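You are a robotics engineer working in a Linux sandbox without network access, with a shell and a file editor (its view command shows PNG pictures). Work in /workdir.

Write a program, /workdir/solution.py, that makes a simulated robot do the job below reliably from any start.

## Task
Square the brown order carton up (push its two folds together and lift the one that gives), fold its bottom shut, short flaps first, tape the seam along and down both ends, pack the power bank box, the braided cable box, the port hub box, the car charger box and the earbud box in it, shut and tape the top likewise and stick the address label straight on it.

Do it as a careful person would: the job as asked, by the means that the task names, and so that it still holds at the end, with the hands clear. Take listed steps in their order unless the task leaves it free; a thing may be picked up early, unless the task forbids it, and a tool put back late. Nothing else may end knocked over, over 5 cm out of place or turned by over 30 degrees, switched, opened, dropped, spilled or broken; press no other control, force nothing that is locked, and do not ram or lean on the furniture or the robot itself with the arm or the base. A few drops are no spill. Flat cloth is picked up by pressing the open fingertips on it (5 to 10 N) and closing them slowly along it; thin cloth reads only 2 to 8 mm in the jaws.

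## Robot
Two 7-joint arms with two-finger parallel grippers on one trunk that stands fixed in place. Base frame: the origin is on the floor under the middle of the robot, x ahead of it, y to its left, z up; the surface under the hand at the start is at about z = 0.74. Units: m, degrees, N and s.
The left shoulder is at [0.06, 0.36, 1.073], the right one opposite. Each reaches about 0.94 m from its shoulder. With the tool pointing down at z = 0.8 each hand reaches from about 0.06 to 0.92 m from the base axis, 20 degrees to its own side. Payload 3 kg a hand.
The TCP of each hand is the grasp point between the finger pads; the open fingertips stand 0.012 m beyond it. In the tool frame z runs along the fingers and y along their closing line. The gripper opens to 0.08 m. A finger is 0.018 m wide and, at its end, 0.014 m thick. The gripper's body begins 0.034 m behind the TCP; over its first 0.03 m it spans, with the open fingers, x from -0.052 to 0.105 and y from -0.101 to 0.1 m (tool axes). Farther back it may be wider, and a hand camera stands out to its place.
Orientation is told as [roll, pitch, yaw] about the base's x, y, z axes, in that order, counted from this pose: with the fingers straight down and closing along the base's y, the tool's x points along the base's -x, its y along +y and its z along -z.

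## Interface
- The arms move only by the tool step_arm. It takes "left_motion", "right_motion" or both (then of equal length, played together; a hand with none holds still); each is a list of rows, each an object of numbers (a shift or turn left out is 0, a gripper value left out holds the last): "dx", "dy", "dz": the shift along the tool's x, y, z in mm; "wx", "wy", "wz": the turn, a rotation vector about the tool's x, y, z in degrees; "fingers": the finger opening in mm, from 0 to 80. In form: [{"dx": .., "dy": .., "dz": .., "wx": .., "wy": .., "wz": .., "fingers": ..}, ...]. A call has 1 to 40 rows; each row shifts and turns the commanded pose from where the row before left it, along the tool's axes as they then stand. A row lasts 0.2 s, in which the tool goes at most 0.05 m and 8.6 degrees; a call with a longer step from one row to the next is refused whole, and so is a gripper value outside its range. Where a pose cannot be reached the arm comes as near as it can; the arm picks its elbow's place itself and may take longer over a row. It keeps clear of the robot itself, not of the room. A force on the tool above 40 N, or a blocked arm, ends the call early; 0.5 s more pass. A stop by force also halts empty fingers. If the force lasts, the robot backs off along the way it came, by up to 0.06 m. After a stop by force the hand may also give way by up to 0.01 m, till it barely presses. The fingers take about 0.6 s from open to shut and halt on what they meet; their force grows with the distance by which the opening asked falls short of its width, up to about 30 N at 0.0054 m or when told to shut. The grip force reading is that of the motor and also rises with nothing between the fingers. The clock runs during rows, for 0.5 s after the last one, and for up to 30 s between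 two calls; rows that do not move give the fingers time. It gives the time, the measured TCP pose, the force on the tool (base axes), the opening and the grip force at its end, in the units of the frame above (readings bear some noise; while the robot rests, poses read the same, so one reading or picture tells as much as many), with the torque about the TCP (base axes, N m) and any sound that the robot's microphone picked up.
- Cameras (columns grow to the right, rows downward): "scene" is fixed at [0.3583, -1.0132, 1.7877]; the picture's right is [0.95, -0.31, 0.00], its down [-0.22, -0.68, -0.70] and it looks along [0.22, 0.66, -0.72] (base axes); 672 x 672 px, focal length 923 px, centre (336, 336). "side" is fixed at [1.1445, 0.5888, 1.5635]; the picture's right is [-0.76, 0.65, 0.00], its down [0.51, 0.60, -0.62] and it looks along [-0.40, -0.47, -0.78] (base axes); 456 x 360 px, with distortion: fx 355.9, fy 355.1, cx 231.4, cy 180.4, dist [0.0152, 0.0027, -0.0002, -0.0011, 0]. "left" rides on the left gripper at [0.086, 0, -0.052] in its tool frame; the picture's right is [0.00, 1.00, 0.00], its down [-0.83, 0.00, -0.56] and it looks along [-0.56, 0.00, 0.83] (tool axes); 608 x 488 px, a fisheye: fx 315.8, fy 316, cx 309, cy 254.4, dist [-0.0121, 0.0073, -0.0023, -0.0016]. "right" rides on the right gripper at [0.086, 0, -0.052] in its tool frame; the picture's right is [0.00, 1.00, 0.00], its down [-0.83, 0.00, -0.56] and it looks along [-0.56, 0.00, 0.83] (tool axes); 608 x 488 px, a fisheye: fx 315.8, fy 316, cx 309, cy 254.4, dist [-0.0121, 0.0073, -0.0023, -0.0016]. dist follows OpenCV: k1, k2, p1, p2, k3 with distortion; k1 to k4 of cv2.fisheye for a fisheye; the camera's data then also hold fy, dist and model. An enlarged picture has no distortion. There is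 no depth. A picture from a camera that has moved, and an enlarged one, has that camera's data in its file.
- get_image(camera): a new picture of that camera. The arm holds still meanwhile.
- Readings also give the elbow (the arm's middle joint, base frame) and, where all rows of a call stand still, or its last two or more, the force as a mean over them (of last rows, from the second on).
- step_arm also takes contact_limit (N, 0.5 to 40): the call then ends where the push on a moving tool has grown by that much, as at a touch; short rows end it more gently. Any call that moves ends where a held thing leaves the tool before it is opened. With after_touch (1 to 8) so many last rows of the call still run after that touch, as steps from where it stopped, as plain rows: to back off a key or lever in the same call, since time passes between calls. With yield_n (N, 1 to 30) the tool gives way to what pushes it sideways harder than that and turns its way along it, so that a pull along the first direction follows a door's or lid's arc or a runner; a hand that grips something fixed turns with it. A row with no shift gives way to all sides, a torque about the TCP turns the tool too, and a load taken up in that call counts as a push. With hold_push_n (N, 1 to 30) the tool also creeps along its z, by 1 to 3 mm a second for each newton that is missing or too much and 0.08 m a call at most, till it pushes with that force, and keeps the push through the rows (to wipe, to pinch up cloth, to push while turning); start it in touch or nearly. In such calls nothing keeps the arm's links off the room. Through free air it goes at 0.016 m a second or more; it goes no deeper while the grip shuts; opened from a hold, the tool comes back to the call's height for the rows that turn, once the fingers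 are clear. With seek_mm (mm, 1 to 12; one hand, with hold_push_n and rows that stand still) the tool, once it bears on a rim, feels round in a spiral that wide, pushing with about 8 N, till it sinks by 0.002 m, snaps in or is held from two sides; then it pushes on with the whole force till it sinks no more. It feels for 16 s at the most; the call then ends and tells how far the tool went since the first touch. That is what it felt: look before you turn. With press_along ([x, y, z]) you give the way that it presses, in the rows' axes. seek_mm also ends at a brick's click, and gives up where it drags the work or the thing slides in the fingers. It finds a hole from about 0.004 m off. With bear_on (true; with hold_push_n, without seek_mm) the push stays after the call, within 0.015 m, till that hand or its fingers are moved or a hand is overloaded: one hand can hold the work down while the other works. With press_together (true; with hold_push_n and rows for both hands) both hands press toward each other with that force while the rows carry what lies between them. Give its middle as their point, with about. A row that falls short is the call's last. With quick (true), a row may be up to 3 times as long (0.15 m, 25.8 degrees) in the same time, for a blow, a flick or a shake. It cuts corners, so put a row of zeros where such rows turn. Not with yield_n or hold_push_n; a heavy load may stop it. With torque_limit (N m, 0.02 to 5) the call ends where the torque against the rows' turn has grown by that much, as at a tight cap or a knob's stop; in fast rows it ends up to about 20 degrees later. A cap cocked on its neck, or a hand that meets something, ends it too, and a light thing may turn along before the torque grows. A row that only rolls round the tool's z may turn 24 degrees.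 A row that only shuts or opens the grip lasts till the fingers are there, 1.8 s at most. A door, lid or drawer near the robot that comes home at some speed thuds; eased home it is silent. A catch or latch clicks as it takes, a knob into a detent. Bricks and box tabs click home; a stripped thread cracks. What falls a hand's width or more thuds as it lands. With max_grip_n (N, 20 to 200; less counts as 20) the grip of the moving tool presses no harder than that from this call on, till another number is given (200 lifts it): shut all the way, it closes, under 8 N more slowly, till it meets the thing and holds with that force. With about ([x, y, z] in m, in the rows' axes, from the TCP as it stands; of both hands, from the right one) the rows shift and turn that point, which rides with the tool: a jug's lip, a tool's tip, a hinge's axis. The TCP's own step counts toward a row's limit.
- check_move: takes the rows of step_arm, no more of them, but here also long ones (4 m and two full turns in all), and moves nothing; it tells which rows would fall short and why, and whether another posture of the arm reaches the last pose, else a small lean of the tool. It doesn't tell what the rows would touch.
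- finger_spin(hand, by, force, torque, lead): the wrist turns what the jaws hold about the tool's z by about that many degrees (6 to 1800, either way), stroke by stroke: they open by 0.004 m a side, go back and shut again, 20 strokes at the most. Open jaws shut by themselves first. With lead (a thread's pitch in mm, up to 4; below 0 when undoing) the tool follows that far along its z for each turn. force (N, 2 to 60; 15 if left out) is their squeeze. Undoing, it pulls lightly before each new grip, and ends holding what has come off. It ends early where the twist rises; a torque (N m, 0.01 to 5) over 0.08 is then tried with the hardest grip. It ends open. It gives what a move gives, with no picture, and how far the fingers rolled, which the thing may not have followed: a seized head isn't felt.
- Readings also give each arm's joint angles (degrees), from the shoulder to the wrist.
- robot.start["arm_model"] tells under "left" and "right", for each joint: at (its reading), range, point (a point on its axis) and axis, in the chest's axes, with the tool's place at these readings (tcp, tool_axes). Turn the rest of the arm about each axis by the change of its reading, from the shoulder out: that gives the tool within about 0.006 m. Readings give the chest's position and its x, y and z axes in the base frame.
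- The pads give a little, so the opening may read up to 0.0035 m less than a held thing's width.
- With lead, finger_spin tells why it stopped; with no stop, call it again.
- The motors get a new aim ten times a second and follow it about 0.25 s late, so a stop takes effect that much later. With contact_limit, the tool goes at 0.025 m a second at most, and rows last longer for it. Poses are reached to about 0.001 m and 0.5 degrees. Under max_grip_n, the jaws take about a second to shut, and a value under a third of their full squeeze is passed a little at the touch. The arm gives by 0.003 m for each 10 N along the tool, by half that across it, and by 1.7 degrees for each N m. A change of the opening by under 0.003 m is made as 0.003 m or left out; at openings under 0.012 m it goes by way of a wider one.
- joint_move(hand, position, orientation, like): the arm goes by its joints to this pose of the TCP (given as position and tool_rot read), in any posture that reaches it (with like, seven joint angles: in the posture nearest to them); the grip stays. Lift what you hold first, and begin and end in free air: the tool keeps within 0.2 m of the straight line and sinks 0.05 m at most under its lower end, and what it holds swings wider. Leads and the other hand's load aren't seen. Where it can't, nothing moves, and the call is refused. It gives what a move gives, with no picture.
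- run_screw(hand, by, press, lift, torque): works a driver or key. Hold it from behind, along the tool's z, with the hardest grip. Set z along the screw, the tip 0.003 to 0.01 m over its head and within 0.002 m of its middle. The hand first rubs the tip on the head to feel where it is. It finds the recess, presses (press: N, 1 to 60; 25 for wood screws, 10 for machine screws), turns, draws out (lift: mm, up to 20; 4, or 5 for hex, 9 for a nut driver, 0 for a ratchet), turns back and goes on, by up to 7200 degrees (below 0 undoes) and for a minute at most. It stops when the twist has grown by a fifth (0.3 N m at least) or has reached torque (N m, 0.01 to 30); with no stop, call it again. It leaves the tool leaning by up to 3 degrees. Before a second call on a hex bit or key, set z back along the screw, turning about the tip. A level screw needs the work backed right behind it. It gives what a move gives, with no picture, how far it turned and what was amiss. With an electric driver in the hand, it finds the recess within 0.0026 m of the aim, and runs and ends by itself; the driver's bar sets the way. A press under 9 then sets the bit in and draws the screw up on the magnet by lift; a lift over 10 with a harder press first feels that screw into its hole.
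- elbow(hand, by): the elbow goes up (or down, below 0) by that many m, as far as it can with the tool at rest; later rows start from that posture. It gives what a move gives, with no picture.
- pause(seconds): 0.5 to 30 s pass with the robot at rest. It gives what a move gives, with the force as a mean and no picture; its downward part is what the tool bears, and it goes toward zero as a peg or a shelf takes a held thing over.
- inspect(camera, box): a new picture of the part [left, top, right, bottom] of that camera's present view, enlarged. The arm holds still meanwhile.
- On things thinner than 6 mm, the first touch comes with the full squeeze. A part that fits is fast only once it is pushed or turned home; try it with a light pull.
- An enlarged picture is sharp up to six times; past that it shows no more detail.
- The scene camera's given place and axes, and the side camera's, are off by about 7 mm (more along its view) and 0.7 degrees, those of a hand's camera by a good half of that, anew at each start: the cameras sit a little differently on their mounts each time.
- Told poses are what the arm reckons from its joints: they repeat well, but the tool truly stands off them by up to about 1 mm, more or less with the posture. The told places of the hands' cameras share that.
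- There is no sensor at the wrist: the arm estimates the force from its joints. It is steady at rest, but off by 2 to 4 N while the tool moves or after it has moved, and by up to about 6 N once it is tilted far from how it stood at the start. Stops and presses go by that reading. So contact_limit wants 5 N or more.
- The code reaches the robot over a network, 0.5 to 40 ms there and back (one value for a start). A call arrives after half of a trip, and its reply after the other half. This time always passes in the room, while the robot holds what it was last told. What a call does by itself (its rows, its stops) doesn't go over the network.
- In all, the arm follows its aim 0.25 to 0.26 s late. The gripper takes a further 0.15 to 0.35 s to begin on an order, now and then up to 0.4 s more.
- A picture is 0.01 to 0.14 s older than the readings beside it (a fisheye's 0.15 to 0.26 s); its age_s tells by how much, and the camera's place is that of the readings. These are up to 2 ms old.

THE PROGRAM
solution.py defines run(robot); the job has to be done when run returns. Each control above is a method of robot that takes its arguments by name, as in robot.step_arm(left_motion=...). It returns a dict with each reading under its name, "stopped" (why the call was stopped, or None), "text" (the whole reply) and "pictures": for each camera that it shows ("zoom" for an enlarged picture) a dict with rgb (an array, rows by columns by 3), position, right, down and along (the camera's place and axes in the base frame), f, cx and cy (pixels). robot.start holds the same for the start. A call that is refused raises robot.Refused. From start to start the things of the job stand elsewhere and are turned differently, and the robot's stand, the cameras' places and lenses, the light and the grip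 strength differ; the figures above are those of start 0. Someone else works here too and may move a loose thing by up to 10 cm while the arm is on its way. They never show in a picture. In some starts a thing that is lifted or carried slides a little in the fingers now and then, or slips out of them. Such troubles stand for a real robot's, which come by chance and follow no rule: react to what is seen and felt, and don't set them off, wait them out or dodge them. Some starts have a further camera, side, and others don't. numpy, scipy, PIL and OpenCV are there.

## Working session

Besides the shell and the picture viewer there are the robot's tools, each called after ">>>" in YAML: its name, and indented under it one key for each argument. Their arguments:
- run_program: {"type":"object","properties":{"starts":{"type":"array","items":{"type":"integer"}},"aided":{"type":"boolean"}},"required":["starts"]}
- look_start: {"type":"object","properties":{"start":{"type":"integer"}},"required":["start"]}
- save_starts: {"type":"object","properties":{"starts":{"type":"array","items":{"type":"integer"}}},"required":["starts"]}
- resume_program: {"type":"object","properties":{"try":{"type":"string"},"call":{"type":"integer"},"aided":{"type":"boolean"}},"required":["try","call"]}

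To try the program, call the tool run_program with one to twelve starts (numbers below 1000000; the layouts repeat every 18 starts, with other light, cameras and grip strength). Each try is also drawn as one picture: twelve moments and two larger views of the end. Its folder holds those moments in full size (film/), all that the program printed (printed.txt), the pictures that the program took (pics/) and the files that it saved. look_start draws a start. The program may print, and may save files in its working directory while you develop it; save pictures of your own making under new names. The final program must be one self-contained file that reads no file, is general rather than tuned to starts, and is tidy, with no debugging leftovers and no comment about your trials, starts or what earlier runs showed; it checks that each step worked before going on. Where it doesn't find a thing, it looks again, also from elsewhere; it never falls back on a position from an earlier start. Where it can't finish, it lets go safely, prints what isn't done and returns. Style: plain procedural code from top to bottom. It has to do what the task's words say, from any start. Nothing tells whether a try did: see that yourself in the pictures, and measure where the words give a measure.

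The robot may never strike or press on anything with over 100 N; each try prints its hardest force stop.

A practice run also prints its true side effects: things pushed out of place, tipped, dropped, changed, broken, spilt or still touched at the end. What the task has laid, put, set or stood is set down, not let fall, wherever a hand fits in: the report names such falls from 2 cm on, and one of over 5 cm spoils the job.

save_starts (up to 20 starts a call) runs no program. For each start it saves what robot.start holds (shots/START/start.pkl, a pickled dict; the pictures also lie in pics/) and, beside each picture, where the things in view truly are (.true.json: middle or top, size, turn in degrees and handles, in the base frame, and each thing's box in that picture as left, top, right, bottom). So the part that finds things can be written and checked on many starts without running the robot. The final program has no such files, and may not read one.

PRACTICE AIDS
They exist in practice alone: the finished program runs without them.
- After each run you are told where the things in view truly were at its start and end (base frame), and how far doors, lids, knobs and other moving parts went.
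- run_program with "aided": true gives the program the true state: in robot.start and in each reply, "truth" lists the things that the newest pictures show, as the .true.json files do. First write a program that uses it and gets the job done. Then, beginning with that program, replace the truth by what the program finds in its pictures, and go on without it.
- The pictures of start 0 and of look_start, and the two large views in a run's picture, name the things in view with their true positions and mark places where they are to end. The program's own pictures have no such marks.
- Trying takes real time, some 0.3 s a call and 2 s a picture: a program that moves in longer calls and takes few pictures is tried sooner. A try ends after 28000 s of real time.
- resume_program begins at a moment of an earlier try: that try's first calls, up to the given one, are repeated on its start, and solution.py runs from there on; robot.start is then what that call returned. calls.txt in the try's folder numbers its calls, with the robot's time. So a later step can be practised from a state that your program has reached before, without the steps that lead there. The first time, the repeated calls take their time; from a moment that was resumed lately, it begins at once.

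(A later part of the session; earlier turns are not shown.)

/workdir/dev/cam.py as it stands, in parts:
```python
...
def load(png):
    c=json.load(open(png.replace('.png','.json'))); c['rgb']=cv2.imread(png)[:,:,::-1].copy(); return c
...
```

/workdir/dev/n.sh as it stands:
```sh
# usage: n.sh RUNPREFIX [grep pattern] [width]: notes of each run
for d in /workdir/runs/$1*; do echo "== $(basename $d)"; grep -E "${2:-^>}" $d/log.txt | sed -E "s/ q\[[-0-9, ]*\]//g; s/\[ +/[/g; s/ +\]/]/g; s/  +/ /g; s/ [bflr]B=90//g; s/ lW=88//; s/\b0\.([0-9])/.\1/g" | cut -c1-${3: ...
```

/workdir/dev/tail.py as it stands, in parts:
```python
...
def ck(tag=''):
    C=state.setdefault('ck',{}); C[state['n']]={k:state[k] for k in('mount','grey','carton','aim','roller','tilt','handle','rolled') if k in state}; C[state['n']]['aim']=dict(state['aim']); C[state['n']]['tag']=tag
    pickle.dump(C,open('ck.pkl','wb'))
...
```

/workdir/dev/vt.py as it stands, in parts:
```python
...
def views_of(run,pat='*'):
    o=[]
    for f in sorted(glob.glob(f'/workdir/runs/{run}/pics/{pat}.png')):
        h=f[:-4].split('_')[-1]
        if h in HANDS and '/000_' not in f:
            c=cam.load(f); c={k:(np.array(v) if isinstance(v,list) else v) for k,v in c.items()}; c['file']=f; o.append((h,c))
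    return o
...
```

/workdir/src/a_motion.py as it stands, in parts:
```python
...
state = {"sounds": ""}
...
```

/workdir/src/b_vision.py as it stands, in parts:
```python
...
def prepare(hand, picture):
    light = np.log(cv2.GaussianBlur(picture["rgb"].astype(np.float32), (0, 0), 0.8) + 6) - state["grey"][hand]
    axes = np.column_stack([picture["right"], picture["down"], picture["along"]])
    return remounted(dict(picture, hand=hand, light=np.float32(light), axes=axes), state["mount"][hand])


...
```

```bash
cd /workdir; sh dev/n.sh 087 'FAILED|found|inside|gap|slid' 150 | awk '!/found/ || 1' | sed 's/np.float64//g' | cut -c1-140 | head -90; sh dev/n.sh 087_start3 '^>' 130 | sed -n '8,30p'
```

```text
== 087_start0
> 160 slid .0019 -.57
> 261 gap .0002
> 271 inside {'bank': [-17, -8, 16, 0, 4]}
> 271 found -.0162
> 287 inside {'bank': [-98, -8, 18, 0, 0]}
> 287 found -.1007
> 301 gap .0003
> 311 inside {'bank': [-98, -8, 18, 0, 0], 'cable': [20, -10, 11, 0, 4]}
> 311 found .019
> 324 inside {'bank': [-98, -8, 18, 0, 0], 'cable': [104, -10, 13, 0, 0]}
> 324 found .1042
> 349 FAILED a move fell short (stopped in row 11 (right hand): the held thing left the tool; the commanded pose is now the measured one)
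> 360 inside {'bank': [-98, -8, 18, 0, 0], 'cable': [104, -11, 13, 0, 0]}
> 360 found None
> 387 gap .0005
> 397 inside {'bank': [-98, -8, 18, 0, 0], 'cable': [104, -11, 13, 0, 0], 'hub': [22, 15, 13, 0, 4]}
> 397 found None
> 409 FAILED the port hub box was not found
> 420 inside {'bank': [-98, -8, 18, 0, 0], 'cable': [104, -11, 13, 0, 0], 'hub': [22, 15, 13, 0, 4]}
> 420 found .0214
> 433 inside {'bank': [-98, -8, 18, 0, 0], 'cable': [104, -11, 13, 0, 0], 'hub': [52, 15, 14, 1, 0]}
> 433 found None
> 447 FAILED a move fell short (stopped in row 7 (right hand): the force on the tool passed its limit at 40 N (the readings are from after t
> 458 inside {'bank': [-97, -8, 18, 0, 0], 'cable': [104, -11, 13, 0, 0], 'hub': [52, 15, 14, 1, 0]}
> 458 found None
> 472 FAILED a move fell short (stopped in row 7 (right hand): the force on the tool passed its limit at 40 N (the readings are from after t
> 483 inside {'bank': [-97, -8, 18, 0, 0], 'cable': [104, -11, 13, 0, 0], 'hub': [52, 15, 14, 1, 0]}
> 483 found None
> 483 FAILED the port hub box is not in its place in the carton
== 087_start10
#127 slide_gun:893 t256 L(-2,1,22)w79.0 R(0,0,0)w44.7 [.679 -.538 .829] lW=89
#128 slide_gun:895 t259 L(-3,2,22)w79.0 R(-0,0,0)w44.7 [.68 -.539 .785] lW=89
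#130 slide_gun:897 t264 L(-2,2,22)w79.1 R(0,1,-1)w21.8 [.641 -.598 .786] lW=89
#131 slide_gun:898 t265 L(-2,1,22)w79.1 R(0,-0,-0)w44.9 [.641 -.597 .786] lW=89
#132 slide_gun:899 t266 L(-2,2,22)w79.1 R(1,-0,-1)w44.9 [.64 -.598 .886] lW=89
> 145 slid -.0011 .5929
#198 slide_gun:893 t392 R(0,-1,0)w44.9 [.638 -.594 .827] lW=89
#199 slide_gun:895 t395 R(0,-1,1)w44.9 [.638 -.595 .787] lW=89
#201 slide_gun:897 t398 R(0,-2,-0)w21.8 [.68 -.539 .787] lW=89
#202 slide_gun:898 t400 R(0,-1,-0)w44.9 [.68 -.539 .787] lW=89
#203 slide_gun:899 t401 R(1,-1,-0)w44.9 [.68 -.539 .887] lW=89
> 254 gap .0012
> 264 inside {'bank': [-16, -6, 16, 2, 4]}
> 264 found -.0144
> 280 inside {'bank': [-98, -6, 18, 0, 0]}
> 280 found -.1024
> 294 gap .0009
> 304 inside {'bank': [-98, -6, 18, 0, 0], 'cable': [20, -8, 11, 0, 4]}
> 304 found .0182
> 317 inside {'bank': [-98, -6, 18, 1, 0], 'cable': [103, -10, 13, 0, 0]}
> 317 found .1034
> 331 gap -.0005
> 341 inside {'bank': [-99, -6, 18, 0, 0], 'cable': [103, -10, 13, -1, 0], 'hub': [24, -2, 13, -2, 5]}
> 341 found None
> 353 FAILED the port hub box was not found
> 364 inside {'bank': [-98, -6, 18, 0, 0], 'cable': [104, -10, 13, -1, 0], 'hub': [25, -2, 13, -2, 5]}
> 364 found .0227
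> 377 inside {'bank': [-99, -6, 18, 0, 0], 'cable': [103, -10, 13, -1, 0], 'hub': [52, -2, 14, -1, 0]}
> 377 found None
> 389 FAILED the port hub box was not found
> 400 inside {'bank': [-99, -6, 18, 0, 0], 'cable': [103, -10, 13, -1, 0], 'hub': [52, -2, 14, -1, 0]}
> 400 found .0373
> 414 inside {'bank': [-98, -7, 18, 0, 0], 'cable': [103, -11, 13, -1, 0], 'hub': [53, -2, 14, -1, 0]}
> 414 found None
> 426 FAILED the port hub box was not found
> 439 inside {'bank': [-99, -6, 18, 0, 0], 'cable': [103, -10, 13, -1, 0], 'hub': [53, -2, 14, -1, 0]}
> 439 found None
> 439 FAILED the port hub box is not in its place in the carton
== 087_start2
> 153 slid .0004 -.1788
> 251 gap .0003
> 261 inside {'bank': [-17, -8, 16, 0, 4]}
> 261 found -.0164
> 277 inside {'bank': [-100, -7, 18, 0, 0]}
> 277 found -.1005
> 291 gap -.0007
> 302 inside {'bank': [-100, -7, 18, 0, 0], 'cable': [19, -10, 11, 0, 4]}
> 302 found .0175
> 315 inside {'bank': [-100, -8, 18, 0, 0], 'cable': [103, -13, 13, -1, 0]}
> 315 found .1033
> 344 gap .0001
> 354 inside {'bank': [-99, -8, 18, 0, 0], 'cable': [103, -13, 13, 0, 0], 'hub': [21, -10, 13, -3, 4]}
> 354 found .0191
> 367 inside {'bank': [-99, -8, 18, 0, 0], 'cable': [104, -13, 13, 0, 0], 'hub': [54, -13, 14, 0, 0]}
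> 367 found None
> 379 FAILED the port hub box was not found
> 390 inside {'bank': [-99, -8, 18, 0, 0], 'cable': [104, -14, 13, 0, 0], 'hub': [54, -13, 14, 0, 0]}
> 390 found .0403
> 391 FAILED a move fell short (out of reach)
> 55 lying [.7 -.021 -87.909] 48.9 err [-.4 -.9 -.9] [.98, .97, .97, .97] 
> 71 see [.67 -.045 -30.91] err [-1.3 -2.4 -.9] 91 [-1. -5. -0. -0.] [.88] lW=90
> 80 see [.671 -.045 -31.505] err [-.3 -3.3 -1.5] 90 [-1. -39. 0. -39.] [.87, .79] bB=-39 fB=-40 lW=89
> 90 see [.671 -.046 -31.824] err [1.3 -5.3 -.8] 89 [67. -38. 59. -38.] [.84, .72] bB=-39 fB=-39 fT=1 lB=64 rB=59
> 96 FAILED a move fell short (out of reach)
> 98 FAILED a move fell short (out of reach)
> 108 see [.679 -.031 -31.492] err [1.9 -5.1 -.5] 88 [90. -32. 90. 47.] [.86, .7] bB=-39 fB=48 lB=89 rB=86
> 114 FAILED a move fell short (out of reach)
> 116 FAILED a move fell short (out of reach)
> 126 see [.682 -.017 -31.37] err [2.3 -5.5 -1.4] 88 [89. 63. 76. 50.] [.74, .68] bB=-39 fB=50 lB=89 rB=86
> 137 label [.781 -.436 -15.111] err [-3.2 -2. -.1] [1.0, .31, .35, .47]
> 140 gun [.648 -.466 89.495] err [-4. .1 -.5] [.94, .47, .51, .66]
> 143 gun [.65 -.466 89.56] err [-2.4 .1 -.4] [.91, .55, .49, .48]
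> 146 gun [.649 -.467 89.534] err [-3.3 -.4 -.5] [.89, .62, .49, .53]
> 155 gun [.614 -.512 89.26] err [-3.3 .6 .3] [.89, .54, .58, .5]
> 160 handle [-.139 .323] [.86, .86] 43 ([.598, -.468, .769], 0)
> 165 handle [-2.024 -.047] [.86, .86] 43 ([.717, -.291, 1.127], 79)
> 165 slid -.0019 -.3695
> 178 FAILED the tape did not take on the carton's end
> 190 gun [.611 -.509 89.491] err [-2.7 .3 .5] [.89, .62, .53, .49]
> 199 gun [.645 -.466 89.159] err [-3.2 .5 .2] [.9, .58, .49, .55]
```

```bash
cd /workdir; sed -n '/^#9[4-8] /p' runs/087_start3/log.txt | cut -c1-420 | sed -E 's/ [bflr][BTW]=[-0-9]*//g'; grep -E "mounts" runs/087*/log.txt | cut -c1-160; sh dev/n.sh 087_start0 '> (43[4-9]|44[0-7]) ' ; sh dev/n.sh 087_start2 '> 39[0-3] |#391' 300; cat > dev/t_w.py <<'E'
exec(open('/workdir/dev/vt.py').read()); exec(open('/workdir/src/e_pack.py').read()); import pickle
ims=[]
for run in ('087_start0','087_start2','087_start10'):
    C=pickle.load(open(f'/workdir/runs/{run}/ck.pkl','rb')); c=C[max(C)]; state.update(mount=c['mount'],grey=c['grey'])
    V=[prepare(h,p) for h,p in views_of(run,'*right') if 1.07<p['position'][2]<1.09 and abs(p['position'][0]-.66)<.04 and abs(p['position'][1]+.03)<.04]
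    v=V[-1]; hue=v['light'][...,::2]-v['light'][...,1:2]; n=np.clip(1-np.linalg.norm(hue,axis=-1)/.36,0,1)
    ims.append(np.vstack([v['rgb'][40:300,140:480,::-1],cv2.cvtColor(np.uint8(n*255),cv2.COLOR_GRAY2BGR)[40:300,140:480]]))
cv2.imwrite('/tmp/a.png',np.hstack(ims))
E
python3 dev/t_w.py
```

```text
#94 fold_long_fl:800 t198 L(1,1,-1)w80.0 [ 0.712 -0.032  1.018] q[5, 38, 25, 81, 26, 52, 73] R(-1,-4,7)w0.0
#95 fold_long_fl:803 t200 R(-3,-4,12)w0.0 [ 0.664 -0.077  0.948] q[14, 21, 8, 116, 106, 29, -132]
#96 fold_long_fl:804 t202 L(1,2,-3)w0.0 [0.76  0.117 1.045] q[0, 70, 28, 23, 25, 106, 76] R(-2,-2,12)w0.0 !['left hand out of reach, approached as far as the arm can: row 6 (row 6: the arm is stretched; short by 0.008 m and 1.0 degrees)']
#97 back_off:236 t205 L(1,2,-4)w14.0 [0.761 0.117 1.045] q[-1, 68, 28, 26, 25, 105, 75] R(-2,-2,5)w14.0 [ 0.664 -0.075  0.951] q[14, 21, 8, 116, 106, 29, -132]
#98 back_off:242 t206 L(1,1,-4)w14.0 [0.759 0.117 1.055] q[-5, 68, 40, 28, 15, 103, 77] R(-3,-3,6)w14.0 !['left hand out of reach, approached as far as the arm can: row 1 (row 1: the arm is stretched; short by 0.009 m and 0.0 degrees)']
runs/087_start0/log.txt:> 25 mounts 0.9 [ 1.1  5.5 -8.8 -0.2  0.2 -0.4] [-0.8  2.8  9.8 -0.4 -0.2 -0.3] [-0.1 -0.3  0.1]
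runs/087_start10/log.txt:> 25 mounts 0.89 [ 0.3  0.6 -1.2 -0.1 -0.3 -0.4] [ 1.7  0.2  3.9 -0.7  0.4 -0.2] [-0.2 -1.8  0.3]
runs/087_start2/log.txt:> 25 mounts 0.88 [ 0.9  0.3 -2.1  0.8  0.  -0.3] [1.6 1.8 2.2 0.2 0.4 0.1] [ 0.1 -2.   0.4]
runs/087_start3/log.txt:> 25 mounts 0.89 [-1.4  1.  -6.5  0.7 -0.3  0.1] [ 3.6 -3.5 -7.   0.1  0.2  0.3] [ 0.2 -2.  -0.7]
== 087_start0
> 436 hub None err [.47, .41, .44, .62]
> 439 hub None err [.53, .66, .42, .62]
> 442 hub None err [.56, .31, .38, .47]
> 445 hub [.853 -.413 29.993] err [135.3 -472.5 -66.] [.62, .88, .5, .53]
> 447 FAILED a move fell short (stopped in row 7 (right hand): the force on the tool passed its limit at 40 N (the readings are from after the 
== 087_start2
> 390 inside {'bank': [-99, -8, 18, 0, 0], 'cable': [104, -14, 13, 0, 0], 'hub': [54, -13, 14, 0, 0]}
> 390 found .0403
#391 push_box:1241 t711 R(-0,1,1)w0.0 [.66 .039 .995] bT=-38 fT=-29 lT=-14 rT=-40 !['right hand out of reach, approached as far as the arm can: row 4 (row 4: the arm is stretched; short by .005 m and 3.0 degrees)']
> 391 FAILED a move fell short (out of reach)
> 393 FAILED a move fell short (out of reach)
```

View /tmp/a.png

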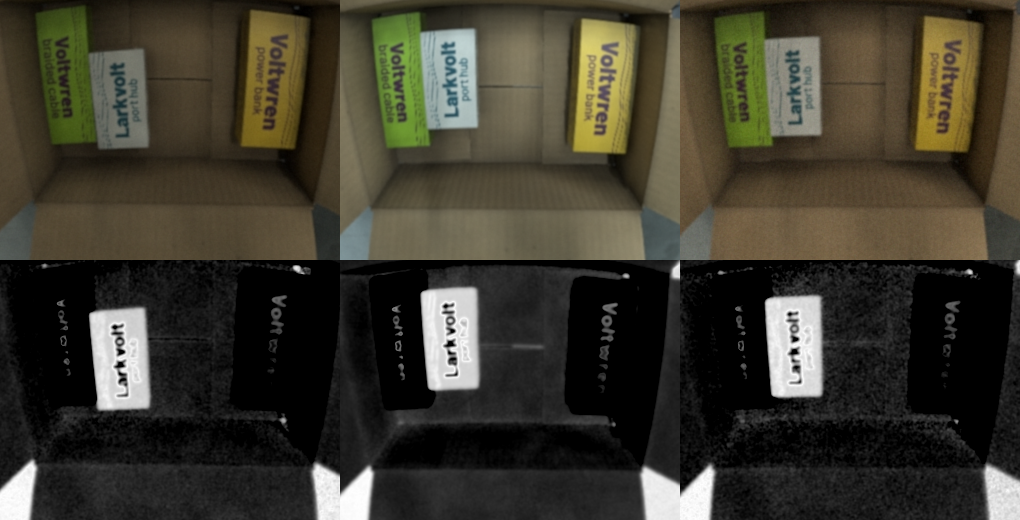

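```bash
cd /workdir; wc -l src/*.py dev/tail.py; cat src/a_motion.py
```

```text
  243 src/a_motion.py
  290 src/b_vision.py
  297 src/c_carton.py
  260 src/d_tape.py
  237 src/e_pack.py
   77 src/f_label.py
   21 src/g_run.py
   95 dev/tail.py
 1520 total
"""Make up the order carton, pack it, tape it and label it."""
from contextlib import suppress

import cv2
import numpy as np
from scipy.optimize import least_squares
from scipy.spatial.transform import Rotation

# Lengths are in metres and angles in degrees. A flat pose is (x, y, heading). It spans a frame
# with u along the heading, w to the left of u and z up from the floor.
TABLE = 0.74
LENGTH, WIDTH, DEPTH, FLAP, BOARD = 0.26, 0.18, 0.10, 0.088, 0.0037
RIM_ON_FLAPS = TABLE + FLAP + DEPTH + 0.003
RIM_ON_BOTTOM = TABLE + DEPTH + 0.004
FEEDER_TOP = TABLE + 0.075
WORK = np.array([0.672, -0.045, -30.0])  # both arms reach all round a carton that stands like this
PACK = np.array([0.655, 0.03, 0.0])  # standing like this it leaves room to pick the boxes up
BASE = np.zeros(3)
HANDS = ("left", "right")
UP = np.array([0.0, 0.0, 1.0])
TOOL_DOWN = np.diag([-1.0, 1.0, -1.0])
POSTURE = [0, 0, 0, 106, 15, 73, -74]  # of either arm at its place of rest
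TIP = 0.012  # the fingertips stand this far beyond the TCP

state = {"sounds": ""}


class Failed(Exception):
    """A step could not be done."""


# ---------------------------------------------------------------- geometry

def unit(v):
    v = np.asarray(v, float)
    return v / np.linalg.norm(v)


def cos(angle):
    return np.cos(np.radians(angle))


def sin(angle):
    return np.sin(np.radians(angle))


def wrap(angle, period=360.0):
    return (angle + period / 2) % period - period / 2


def turn(axis, angle):
    return Rotation.from_rotvec(unit(axis) * np.radians(angle)).as_matrix()


def way(pose, u, w, z=0.0):
    """A direction of the pose's frame in base axes."""
    c, s = cos(pose[2]), sin(pose[2])
    return np.array([u * c - w * s, u * s + w * c, z])


def at(pose, u, w, z):
    """A point of the pose's frame in the base frame."""
    return np.array([pose[0], pose[1], 0.0]) + way(pose, u, w, z)


def local(pose, point):
    """A point of the base frame in the pose's frame."""
    return way((0, 0, -pose[2]), point[0] - pose[0], point[1] - pose[1], point[2])


def shifted(pose, u, w, angle=0.0):
    return np.array([*at(pose, u, w, 0)[:2], pose[2] + angle])


def down(pose, camera, lean=(0, 0)):
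    """Tool axes: fingers down, the camera toward (u, w), the wrist leaning toward (u, w)."""
    x = unit(way(pose, *camera))
    axes = np.column_stack([x, np.cross(-UP, x), -UP])
    angle = np.hypot(*lean)
    return turn(np.cross(UP, way(pose, *lean)), angle) @ axes if angle else axes


# ---------------------------------------------------------------- the arms

def call(name, **arguments):
    try:
        reply = getattr(state["robot"], name)(**arguments)
    except state["robot"].Refused as refusal:
        raise Failed("the robot refused a call (%s)" % refusal)
    if "left_position" in reply:
        state["reading"] = reply
        state["sounds"] += "".join(line for line in reply["text"].splitlines() if line.startswith("heard"))
    return reply


def heard(sound):
    """Tell whether this sound has come since the last time of asking."""
    sounds, state["sounds"] = state["sounds"], ""
    return sound in sounds


def tool(hand):
    """The measured position and axes of a hand."""
    reading = state["reading"]
    axes = Rotation.from_euler("xyz", reading[hand + "_tool_rot"], degrees=True).as_matrix()
    return np.array(reading[hand + "_position"], float), axes @ TOOL_DOWN


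def force(hand):
    return np.array(state["reading"][hand + "_ft_force"], float)


def opening(hand):
    return state["reading"][hand + "_width"]


def in_reach(hand, position, axes):
    wrist = position - 0.21 * axes[:, 2] - [0.06, 0.36 if hand == "left" else -0.36, 1.073]
    along = wrist @ axes[:, 2]
    return np.hypot(along, np.linalg.norm(wrist - along * axes[:, 2]) - 0.088) < 0.705


def plan(targets, step, angle):
    """Rows that lead the hands together through lists of (position, axes[, fingers])."""
    now = {hand: state["aim"][hand] for hand in targets}
    rows = {hand: [] for hand in targets}
    for points in zip(*targets.values()):
        legs, count = {}, 1
        for hand, point in zip(targets, points):
            position, axes = now[hand]
            shift = np.zeros(3) if point[0] is None else point[0] - position
            spin = np.zeros(3) if point[1] is None else Rotation.from_matrix(axes.T @ point[1]).as_rotvec()
            legs[hand] = shift, spin, point[2] if len(point) > 2 else None
            count = max(count, np.linalg.norm(shift) / step, np.degrees(np.linalg.norm(spin)) / angle)
        count = int(np.ceil(count - 1e-6))
        for hand, (shift, spin, fingers) in legs.items():
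            position, axes = now[hand]
            for _ in range(count):
                values = [*(axes.T @ shift * 1000 / count), *(np.degrees(spin) / count)]
                row = dict(zip(("dx", "dy", "dz", "wx", "wy", "wz"), map(float, values)))
                if fingers is not None:
                    row["fingers"] = float(fingers)
                rows[hand].append(row)
                axes = axes @ Rotation.from_rotvec(spin / count).as_matrix()
            now[hand] = position + shift, axes
    return rows, now


def move(left=None, right=None, step=0.04, angle=8.0, touch=None):
    """Move the hands; with touch (N), end at a contact and tell whether there was one."""
    targets = {hand: points if isinstance(points, list) else [points]
               for hand, points in zip(HANDS, (left, right)) if points is not None}
    rows, end = plan(targets, step, angle)
    options = {"contact_limit": touch} if touch else {}
    for first in range(0, len(next(iter(rows.values()))), 40):
        reply = call("step_arm", **{hand + "_motion": rows[hand][first:first + 40] for hand in rows}, **options)
        short = "out of reach" in reply["text"] or "would meet" in reply["text"]
        if reply["stopped"] or short:
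            state["aim"].update({hand: tool(hand) for hand in rows})
            if touch and not short and "left the tool" not in reply["stopped"]:
                return True
            raise Failed("a move fell short (%s)" % (reply["stopped"] or "out of reach"))
    state["aim"].update(end)
    return False


def move_both(pairs, **options):
    """Move both hands through a list of (left target, right target)."""
    return move([pair[0] for pair in pairs], [pair[1] for pair in pairs], **options)


def move_one(hand, points, **options):
    return move(**{hand: points}, **options)


def settle(*hands):
    """Count further moves from where these hands truly are; for use in free air."""
    state["aim"].update({hand: tool(hand) for hand in hands or HANDS})


def press(hand, direction, newtons, limit):
    """From free air, creep along direction until the hand pushes this hard; tell how far off the touch was."""
    settle(hand)
    free, gone, pushing = force(hand), 0.0, 0.0
    while pushing < newtons:
        if gone > limit:
            raise Failed("the %s hand met nothing where it should press" % hand)
        step = np.clip((newtons - pushing) / 2500, 0.002 if pushing < 1.5 else 0.001, 0.003)
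        move_one(hand, (state["aim"][hand][0] + step * direction, None))
        gone, pushing = gone + step, (free - force(hand)) @ direction
    return gone - pushing / 1800


def fingers(**openings):
    call("step_arm", **{hand + "_motion": [{"fingers": float(mm)}] for hand, mm in openings.items()})


def raised(hand, by, *jaws):
    """The target that lies this much above the hand's present aim."""
    return (state["aim"][hand][0] + by * UP, None, *jaws)


def above(target, by, *jaws):
    return (target[0] + by * UP, target[1], *(jaws or target[2:]))


def side_of(hand):
    return 1 if hand == "left" else -1


def home(hand):
    """A hand's place of rest: its camera overlooks the work, and its wrist can turn far either way."""
    side = side_of(hand)
    return np.array([0.62, 0.28 * side, 1.16]), down(BASE, (-0.3, side), (0, 15 * side)), 80


def go_home(*hands):
    """Bring these hands to rest, and undo any twist that their arms have gathered."""
    hands = hands or HANDS
    try:
        move(**{hand: home(hand) for hand in hands})
        astray = [hand for hand in hands if np.abs(state["reading"][hand + "_joint angles"][:4:2]).max() > 25]
    except Failed:
        astray = hands
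    for hand in astray:
        position, axes, _ = home(hand)
        orientation = Rotation.from_matrix(axes @ TOOL_DOWN).as_euler("xyz", degrees=True)
        call("joint_move", hand=hand, position=position.tolist(), orientation=orientation.tolist(), like=POSTURE)
        settle(hand)


def back_off(*hands):
    """After a mishap, open these hands and take them up and away."""
    hands = hands or HANDS
    settle(*hands)
    fingers(**{hand: min(80, opening(hand) * 1000 + 14) for hand in hands})
    for hand in hands:
        position = state["aim"][hand][0]
        nearer = np.array([min(position[0], 0.72), position[1], max(position[2], 1.06)])
        for target in (raised(hand, 0.04), (nearer, None)):
            with suppress(Failed):
                move_one(hand, target, step=0.02)
    go_home(*hands)
```

```bash
cd /workdir; cat src/b_vision.py
```

```text
# ---------------------------------------------------------------- seeing

# Hues as the logarithms of red and of blue over green, counted from the table's grey.
HUES = {"brown": (0.22, -0.29), "yellow": (0.22, -0.86), "green": (-0.15, -0.82), "red": (0.75, -0.13),
        "blue": (-0.36, 0.17), "orange": (0.42, -0.65)}


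def look(*hands):
    """Pictures from the hands' cameras, with the cameras' places and colours corrected."""
    call("pause", seconds=0.5)
    return [prepare(hand, call("get_image", camera=hand)["pictures"][hand]) for hand in hands]


def prepare(hand, picture):
    light = np.log(cv2.GaussianBlur(picture["rgb"].astype(np.float32), (0, 0), 0.8) + 6) - state["grey"][hand]
    axes = np.column_stack([picture["right"], picture["down"], picture["along"]])
    return remounted(dict(picture, hand=hand, light=np.float32(light), axes=axes), state["mount"][hand])


def remounted(view, mount):
    """The view of a camera that sits off by this shift and turn, in its own axes."""
    return dict(view, position=view["position"] + view["axes"] @ mount[:3],
                axes=view["axes"] @ Rotation.from_rotvec(mount[3:]).as_matrix())


def project(view, points):
    """Where points of the base frame lie in a fisheye picture."""
    seen = (points - view["position"]) @ view["axes"]
    aside = np.linalg.norm(seen[..., :2], axis=-1) + 1e-9
    angle = np.minimum(np.arctan2(aside, seen[..., 2]), 1.3)
    bent = angle * np.polyval([*view["dist"][::-1], 1], angle ** 2)
    return seen[..., :2] * (bent / aside)[..., None] * [view["f"], view["fy"]] + [view["cx"] - 0.5, view["cy"] - 0.5]


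def in_view(view, pixels):
    """Which pixels show the room rather than the lens's rim or the hand's own body."""
    height, width = view["rgb"].shape[:2]
    x, y = pixels[..., 0], pixels[..., 1]
    inside = (x > 3) & (x < width - 4) & (y > 3) & (y < height - 70)
    return inside & (np.hypot(x - view["cx"], y - view["cy"]) < 0.52 * width)


def sample(image, pixels):
    pixels = pixels.astype(np.float32)
    return cv2.remap(image, pixels[..., 0], pixels[..., 1], cv2.INTER_LINEAR, borderMode=cv2.BORDER_REPLICATE)


def likeness(view, colour):
    """For each pixel, how much it has this colour: about 1 on such a thing and 0 on the table."""
    light = view["light"]
    hue = light[..., ::2] - light[..., 1:2]
    if colour == "white":
        return np.clip(light.min(-1), -0.4, 1) / 0.5
    axis = np.float32(HUES[colour]) / np.dot(HUES[colour], HUES[colour])
    return np.clip(np.minimum(hue @ axis, 1) - np.abs(hue @ (axis[::-1] * np.float32([1, -1]))), 0, 1)


def outline(faces, count):
    """So many points along each edge of each face."""
    parts = (np.arange(count)[:, None] + 0.5) / count
    return [(face[:, None] + parts * (np.roll(face, -1, 0) - face)[:, None]) for face in faces]


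def find_edges(view, score, faces, count, reach):
    """Search across a model's silhouette for the picture's edges.

    Gives the silhouette's points (as indices), their outward normals, the edges' pixels and which edges were found.
    """
    rims = [project(view, rim) for rim in outline(faces, count)]
    mask = np.zeros(score.shape, np.float32)
    for face, rim in zip(faces, rims):
        ring = np.concatenate([project(view, face)[:, None], rim], 1).reshape(-1, 2)
        cv2.fillPoly(mask, [np.int32(ring * 16)], 1.0, shift=4)
    pixels = np.concatenate(rims).reshape(-1, 2)
    normals = np.gradient(np.concatenate(rims), axis=1).reshape(-1, 2)[:, ::-1] * [1, -1]
    normals /= np.linalg.norm(normals, axis=1, keepdims=True) + 1e-9
    sides = sample(mask, pixels[:, None] + np.array([[-2.5], [2.5]]) * normals[:, None])
    normals *= np.sign(sides[:, :1] - sides[:, 1:])
    chosen = np.flatnonzero((np.abs(sides[:, 0] - sides[:, 1]) > 0.9) & in_view(view, pixels))
    pixels, normals = pixels[chosen], normals[chosen]
    if not len(chosen):
        return chosen, normals, pixels, np.zeros(0, bool)
    offsets = np.arange(-reach - 2, reach + 2.1, 0.5)
    profile = sample(score, pixels[:, None] + offsets[:, None] * normals[:, None])
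    drop, offsets = profile[:, :-8] - profile[:, 8:], offsets[4:-4]
    best = np.argmax(drop * (1 - 0.4 * np.abs(offsets) / reach), 1)
    weight = np.maximum(drop, 0) ** 2 * (np.abs(offsets - offsets[best][:, None]) < 2.6) + 1e-9
    edges = pixels + normals * (weight @ offsets / weight.sum(1))[:, None]
    return chosen, normals, edges, drop[np.arange(len(best)), best] > 0.25


def fit(scene, guess, spread, count=12, reaches=(24, 16, 10, 6, 4, 4), slack=1.8):
    """Adjust a scene's values until its silhouettes lie on the edges of coloured things.

    scene gives a list of (view, colour, faces) for values, and spread tells how far each may be off its guess.
    Gives the values and the share of the silhouettes that fits within slack pixels.
    """
    guess, spread = np.array(guess, float), np.array(spread, float)
    scores, values = [likeness(view, colour) for view, colour, _ in scene(guess)], guess
    for reach in reaches:
        marks = [find_edges(view, score, faces, count, reach) for (view, _, faces), score in zip(scene(values), scores)]

        def misfit(change):
            gaps = [change]
            for (view, _, faces), (chosen, normals, edges, found) in zip(scene(guess + change * spread), marks):
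                points = np.concatenate(outline(faces, count)).reshape(-1, 3)[chosen]
                gaps.append(((project(view, points) - edges) * normals).sum(1)[found])
            return np.concatenate(gaps)

        result = least_squares(misfit, (values - guess) / spread, loss="cauchy", f_scale=reach / 5, max_nfev=8)
        values = guess + result.x * spread
    fitting = np.sum(np.abs(result.fun[len(values):]) < slack)
    return values, fitting / max(sum(len(mark[0]) for mark in marks), 2 * count)


def fit_thing(views, colour, model, guess, spread=(0.02, 0.02, 10), **options):
    return fit(lambda values: [(view, colour, model(values)) for view in views], guess, spread, **options)


def table_grid(z, cell):
    x, y = np.meshgrid(np.arange(0.44, 1.08, cell), np.arange(-0.68, 0.68, cell))
    return np.stack([x, y, np.full_like(x, z)], -1)


def spot(views, colour, model, headings, cell=0.004):
    """The flat poses at which a model, seen from above, best matches the table's map of a colour."""
    grid = table_grid(max(face[:, 2].max() for face in model(BASE)), cell)
    pixels = [project(view, grid) for view in views]
    seen = [in_view(view, p) for view, p in zip(views, pixels)]
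    chart = sum(sample(likeness(view, colour), p) * s for view, p, s in zip(views, pixels, seen))
    chart = np.float32(chart / np.maximum(sum(seen), 1))
    half = int(max(np.hypot(*face[:, :2].T).max() for face in model(BASE)) / cell) + 5
    matches = []
    for heading in headings:
        shape = np.zeros((2 * half + 1,) * 2, np.float32)
        for face in model((0, 0, heading)):
            cv2.fillPoly(shape, [np.int32((face[:, :2] / cell + half) * 16)], 1.0, shift=4)
        ring = cv2.dilate(shape, np.ones((7, 7))) - shape
        matches.append(cv2.filter2D(chart, -1, shape / shape.sum() - ring / ring.sum()))
    best, poses = np.max(matches, 0), []
    for _ in range(4):
        row, column = np.unravel_index(best.argmax(), best.shape)
        if best[row, column] > 0.25:
            poses.append(np.array([*grid[row, column, :2], headings[np.argmax([m[row, column] for m in matches])]]))
        best[np.linalg.norm(grid - grid[row, column], axis=-1) < 0.05] = 0
    return poses


def in_sight(views, faces):
    """The share of a model's corners that the pictures take in."""
    return np.mean([in_view(view, project(view, np.concatenate(faces))) for view in views])


def locate(views, colour, model, headings=range(-90, 90, 6)):
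    """The flat pose of the thing that best fits a model, or None."""
    fits = [fit_thing(views, colour, model, pose, count=8, reaches=(14, 8, 5, 3))
            for pose in spot(views, colour, model, headings)]
    state["fits"] = fits
    fits = [(pose, share) for pose, share in fits if share > (0.86 if colour == "white" else 0.62)]
    return max(fits, key=lambda result: result[1] * (1 + in_sight(views, model(result[0]))), default=[None])[0]


def search(hand, name, colour, model, *headings):
    """Look for a thing from one place after another over this hand's side, until it is seen whole."""
    side, glimpsed = side_of(hand), None
    for x, y, z in ((0.72, 0.36, 1.08), (0.66, 0.56, 1.06), (0.78, 0.24, 1.1), (0.6, 0.24, 1.12)):
        move_one(hand, (np.array([x, y * side, z]), down(BASE, (0, side), (-15, 0)), 80))
        views = look(hand)
        pose = locate(views, colour, model, *headings)
        if pose is not None and in_sight(views, model(pose)) > 0.9:
            return pose
        glimpsed = glimpsed if pose is None else pose
    if glimpsed is None:
        raise Failed("the %s was not found" % name)
    return glimpsed


def close_in(hand, pose, hover, name, *thing):
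    """Hover over a thing and look again, until it lies where the hand expects it; give its flat pose."""
    for _ in range(4):
        move_one(hand, hover(pose))
        seen = locate(look(hand), *thing)
        if seen is not None and np.linalg.norm(seen[:2] - pose[:2]) < 0.015:
            return seen
        pose = search(hand, name, *thing) if seen is None else seen
    raise Failed("the %s did not stay in its place" % name)


def prism(pose, corners, low, high):
    """The faces of an upright prism over corners (u, w) of a pose."""
    foot = np.array([at(pose, u, w, low) for u, w in corners])
    top = foot + (high - low) * UP
    return [top] + [np.array([foot[k - 1], foot[k], top[k], top[k - 1]]) for k in range(len(corners)) if high > low]


def oblong(length, width, shift=0.0):
    return np.array([[1, 1], [-1, 1], [-1, -1], [1, -1]]) * [length / 2, width / 2] + [shift, 0]


def measure_grey(view):
    """The light that the bare table sends: the commonest hue on it that is not the carton's brown."""
    pixels = project(view, table_grid(TABLE, 0.01)[8:-8, 12:-8])
    light = sample(view["light"], pixels)[in_view(view, pixels)]
    warmth = light[:, 0] - light[:, 2]
    grey = np.percentile(warmth, 20)
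    for _ in range(3):
        table = np.abs(warmth - grey) < 0.12
        grey = np.median(warmth[table])
    return np.median(light[table], 0)


def measure_mounts(views, flat):
    """Find how the cameras sit on the hands, from how they see the flat carton from several sides."""
    def scene(values):
        carton, mounts = lying_faces(values[:4]), {"left": values[4:10], "right": values[10:]}
        return [(remounted(view, mounts[view["hand"]]), "brown", carton) for view in views]

    spread = [0.02, 0.02, 10, 0.5] + [0.004, 0.004, 0.008, 0.008, 0.008, 0.008] * 2
    values, share = fit(scene, [*flat, 2.0] + [0] * 12, spread, count=12)
    state["fits"] = values
    return {"left": values[4:10], "right": values[10:]}, share


def lying_faces(values):
    """The tube that lies on a long wall at a flat pose, opened to an angle: the two sides of each wall."""
    long, short = np.array([LENGTH / 2, 0]), WIDTH * np.array([cos(values[3]), sin(values[3])])
    ring, faces = np.array([-long, long, long + short, short - long]) + [0, TABLE + BOARD], []
    for first, second, half in zip(ring, np.roll(ring, -1, 0), (0.1415, 0.139) * 2):
        along = unit(second - first)
        for out in (0, BOARD):
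            ends = np.array([first + 0.0013 * along, second - 0.0013 * along]) + out * np.array([along[1], -along[0]])
            faces.append(np.array([at(values, ends[k, 0], side * half, ends[k, 1])
                                   for k, side in ((0, 1), (1, 1), (1, -1), (0, -1))]))
    return faces


def flat_faces(flat):
    return lying_faces([*flat, 2.0])


def standing_faces(values, rim):
    """The carton at a flat pose, with the angle of its corners and those of its far, left, near and right flaps."""
    half, side = LENGTH / 2 + 0.002, (WIDTH / 2 + 0.002) * np.array([cos(values[3]), sin(values[3])])
    corners = [(half, 0) - side, (half, 0) + side, (-half, 0) + side, (-half, 0) - side]
    faces = prism(values, corners, TABLE, rim)
    for k, angle in enumerate(values[4:]):
        first, second = faces[0][k], faces[0][(k + 1) % 4]
        along = unit(second - first)
        flap = FLAP * (cos(angle) * UP + sin(angle) * np.cross(UP, along))
        first, second = first + 0.004 * along, second - 0.004 * along
        faces.append(np.array([first, second, second + flap, first + flap]))
    return faces


def gun_faces(gun):
    """The gun's red parts: its handle and the hub of its roll."""
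    hub = [(0.0784 + 0.0375 * cos(angle), 0.0257 + 0.0375 * sin(angle)) for angle in range(0, 360, 30)]
    handle = prism(gun, oblong(0.1285, 0.021, -0.044), TABLE + 0.014, TABLE + 0.044)
    return handle + prism(gun, hub, TABLE + 0.0547, TABLE + 0.0547)


def label_faces(label, level=FEEDER_TOP):
    return prism(label, oblong(0.114, 0.076), level, level)


def see_carton(rim, *flap_angles, hands=HANDS):
    """Look at the standing carton and note its flat pose; give the angles of its corners and of its flaps.

    Each of flap_angles is a guess at how the far, left, near and right flaps may stand.
    """
    def best(views, shifts):
        guesses = [[*shifted(state["carton"], *shift), 90, *flaps] for shift in shifts for flaps in flap_angles]
        spread = [0.02, 0.02, 8, 3, 10, 10, 10, 10]
        fits = [fit_thing(views, "brown", lambda values: standing_faces(values, rim), guess, spread) for guess in guesses]
        state["fits"] = fits
        return max(fits, key=lambda result: result[1])

    go_home(*hands)
    views = look(*hands)
    values, share = best(views, [(0, 0)])
    if share < 0.6:
        move(**{hand: (state["aim"][hand][0] + [0.05, 0.04 * side_of(hand), 0.02], None) for hand in hands})
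        views += look(*hands)
        values, share = best(views, [(u, w) for u in (-0.07, 0, 0.07) for w in (-0.07, 0, 0.07)])
    if share < 0.45:
        raise Failed("the carton does not stand as it should")
    state["carton"] = values[:3]
    return values[3], values[4:]
```

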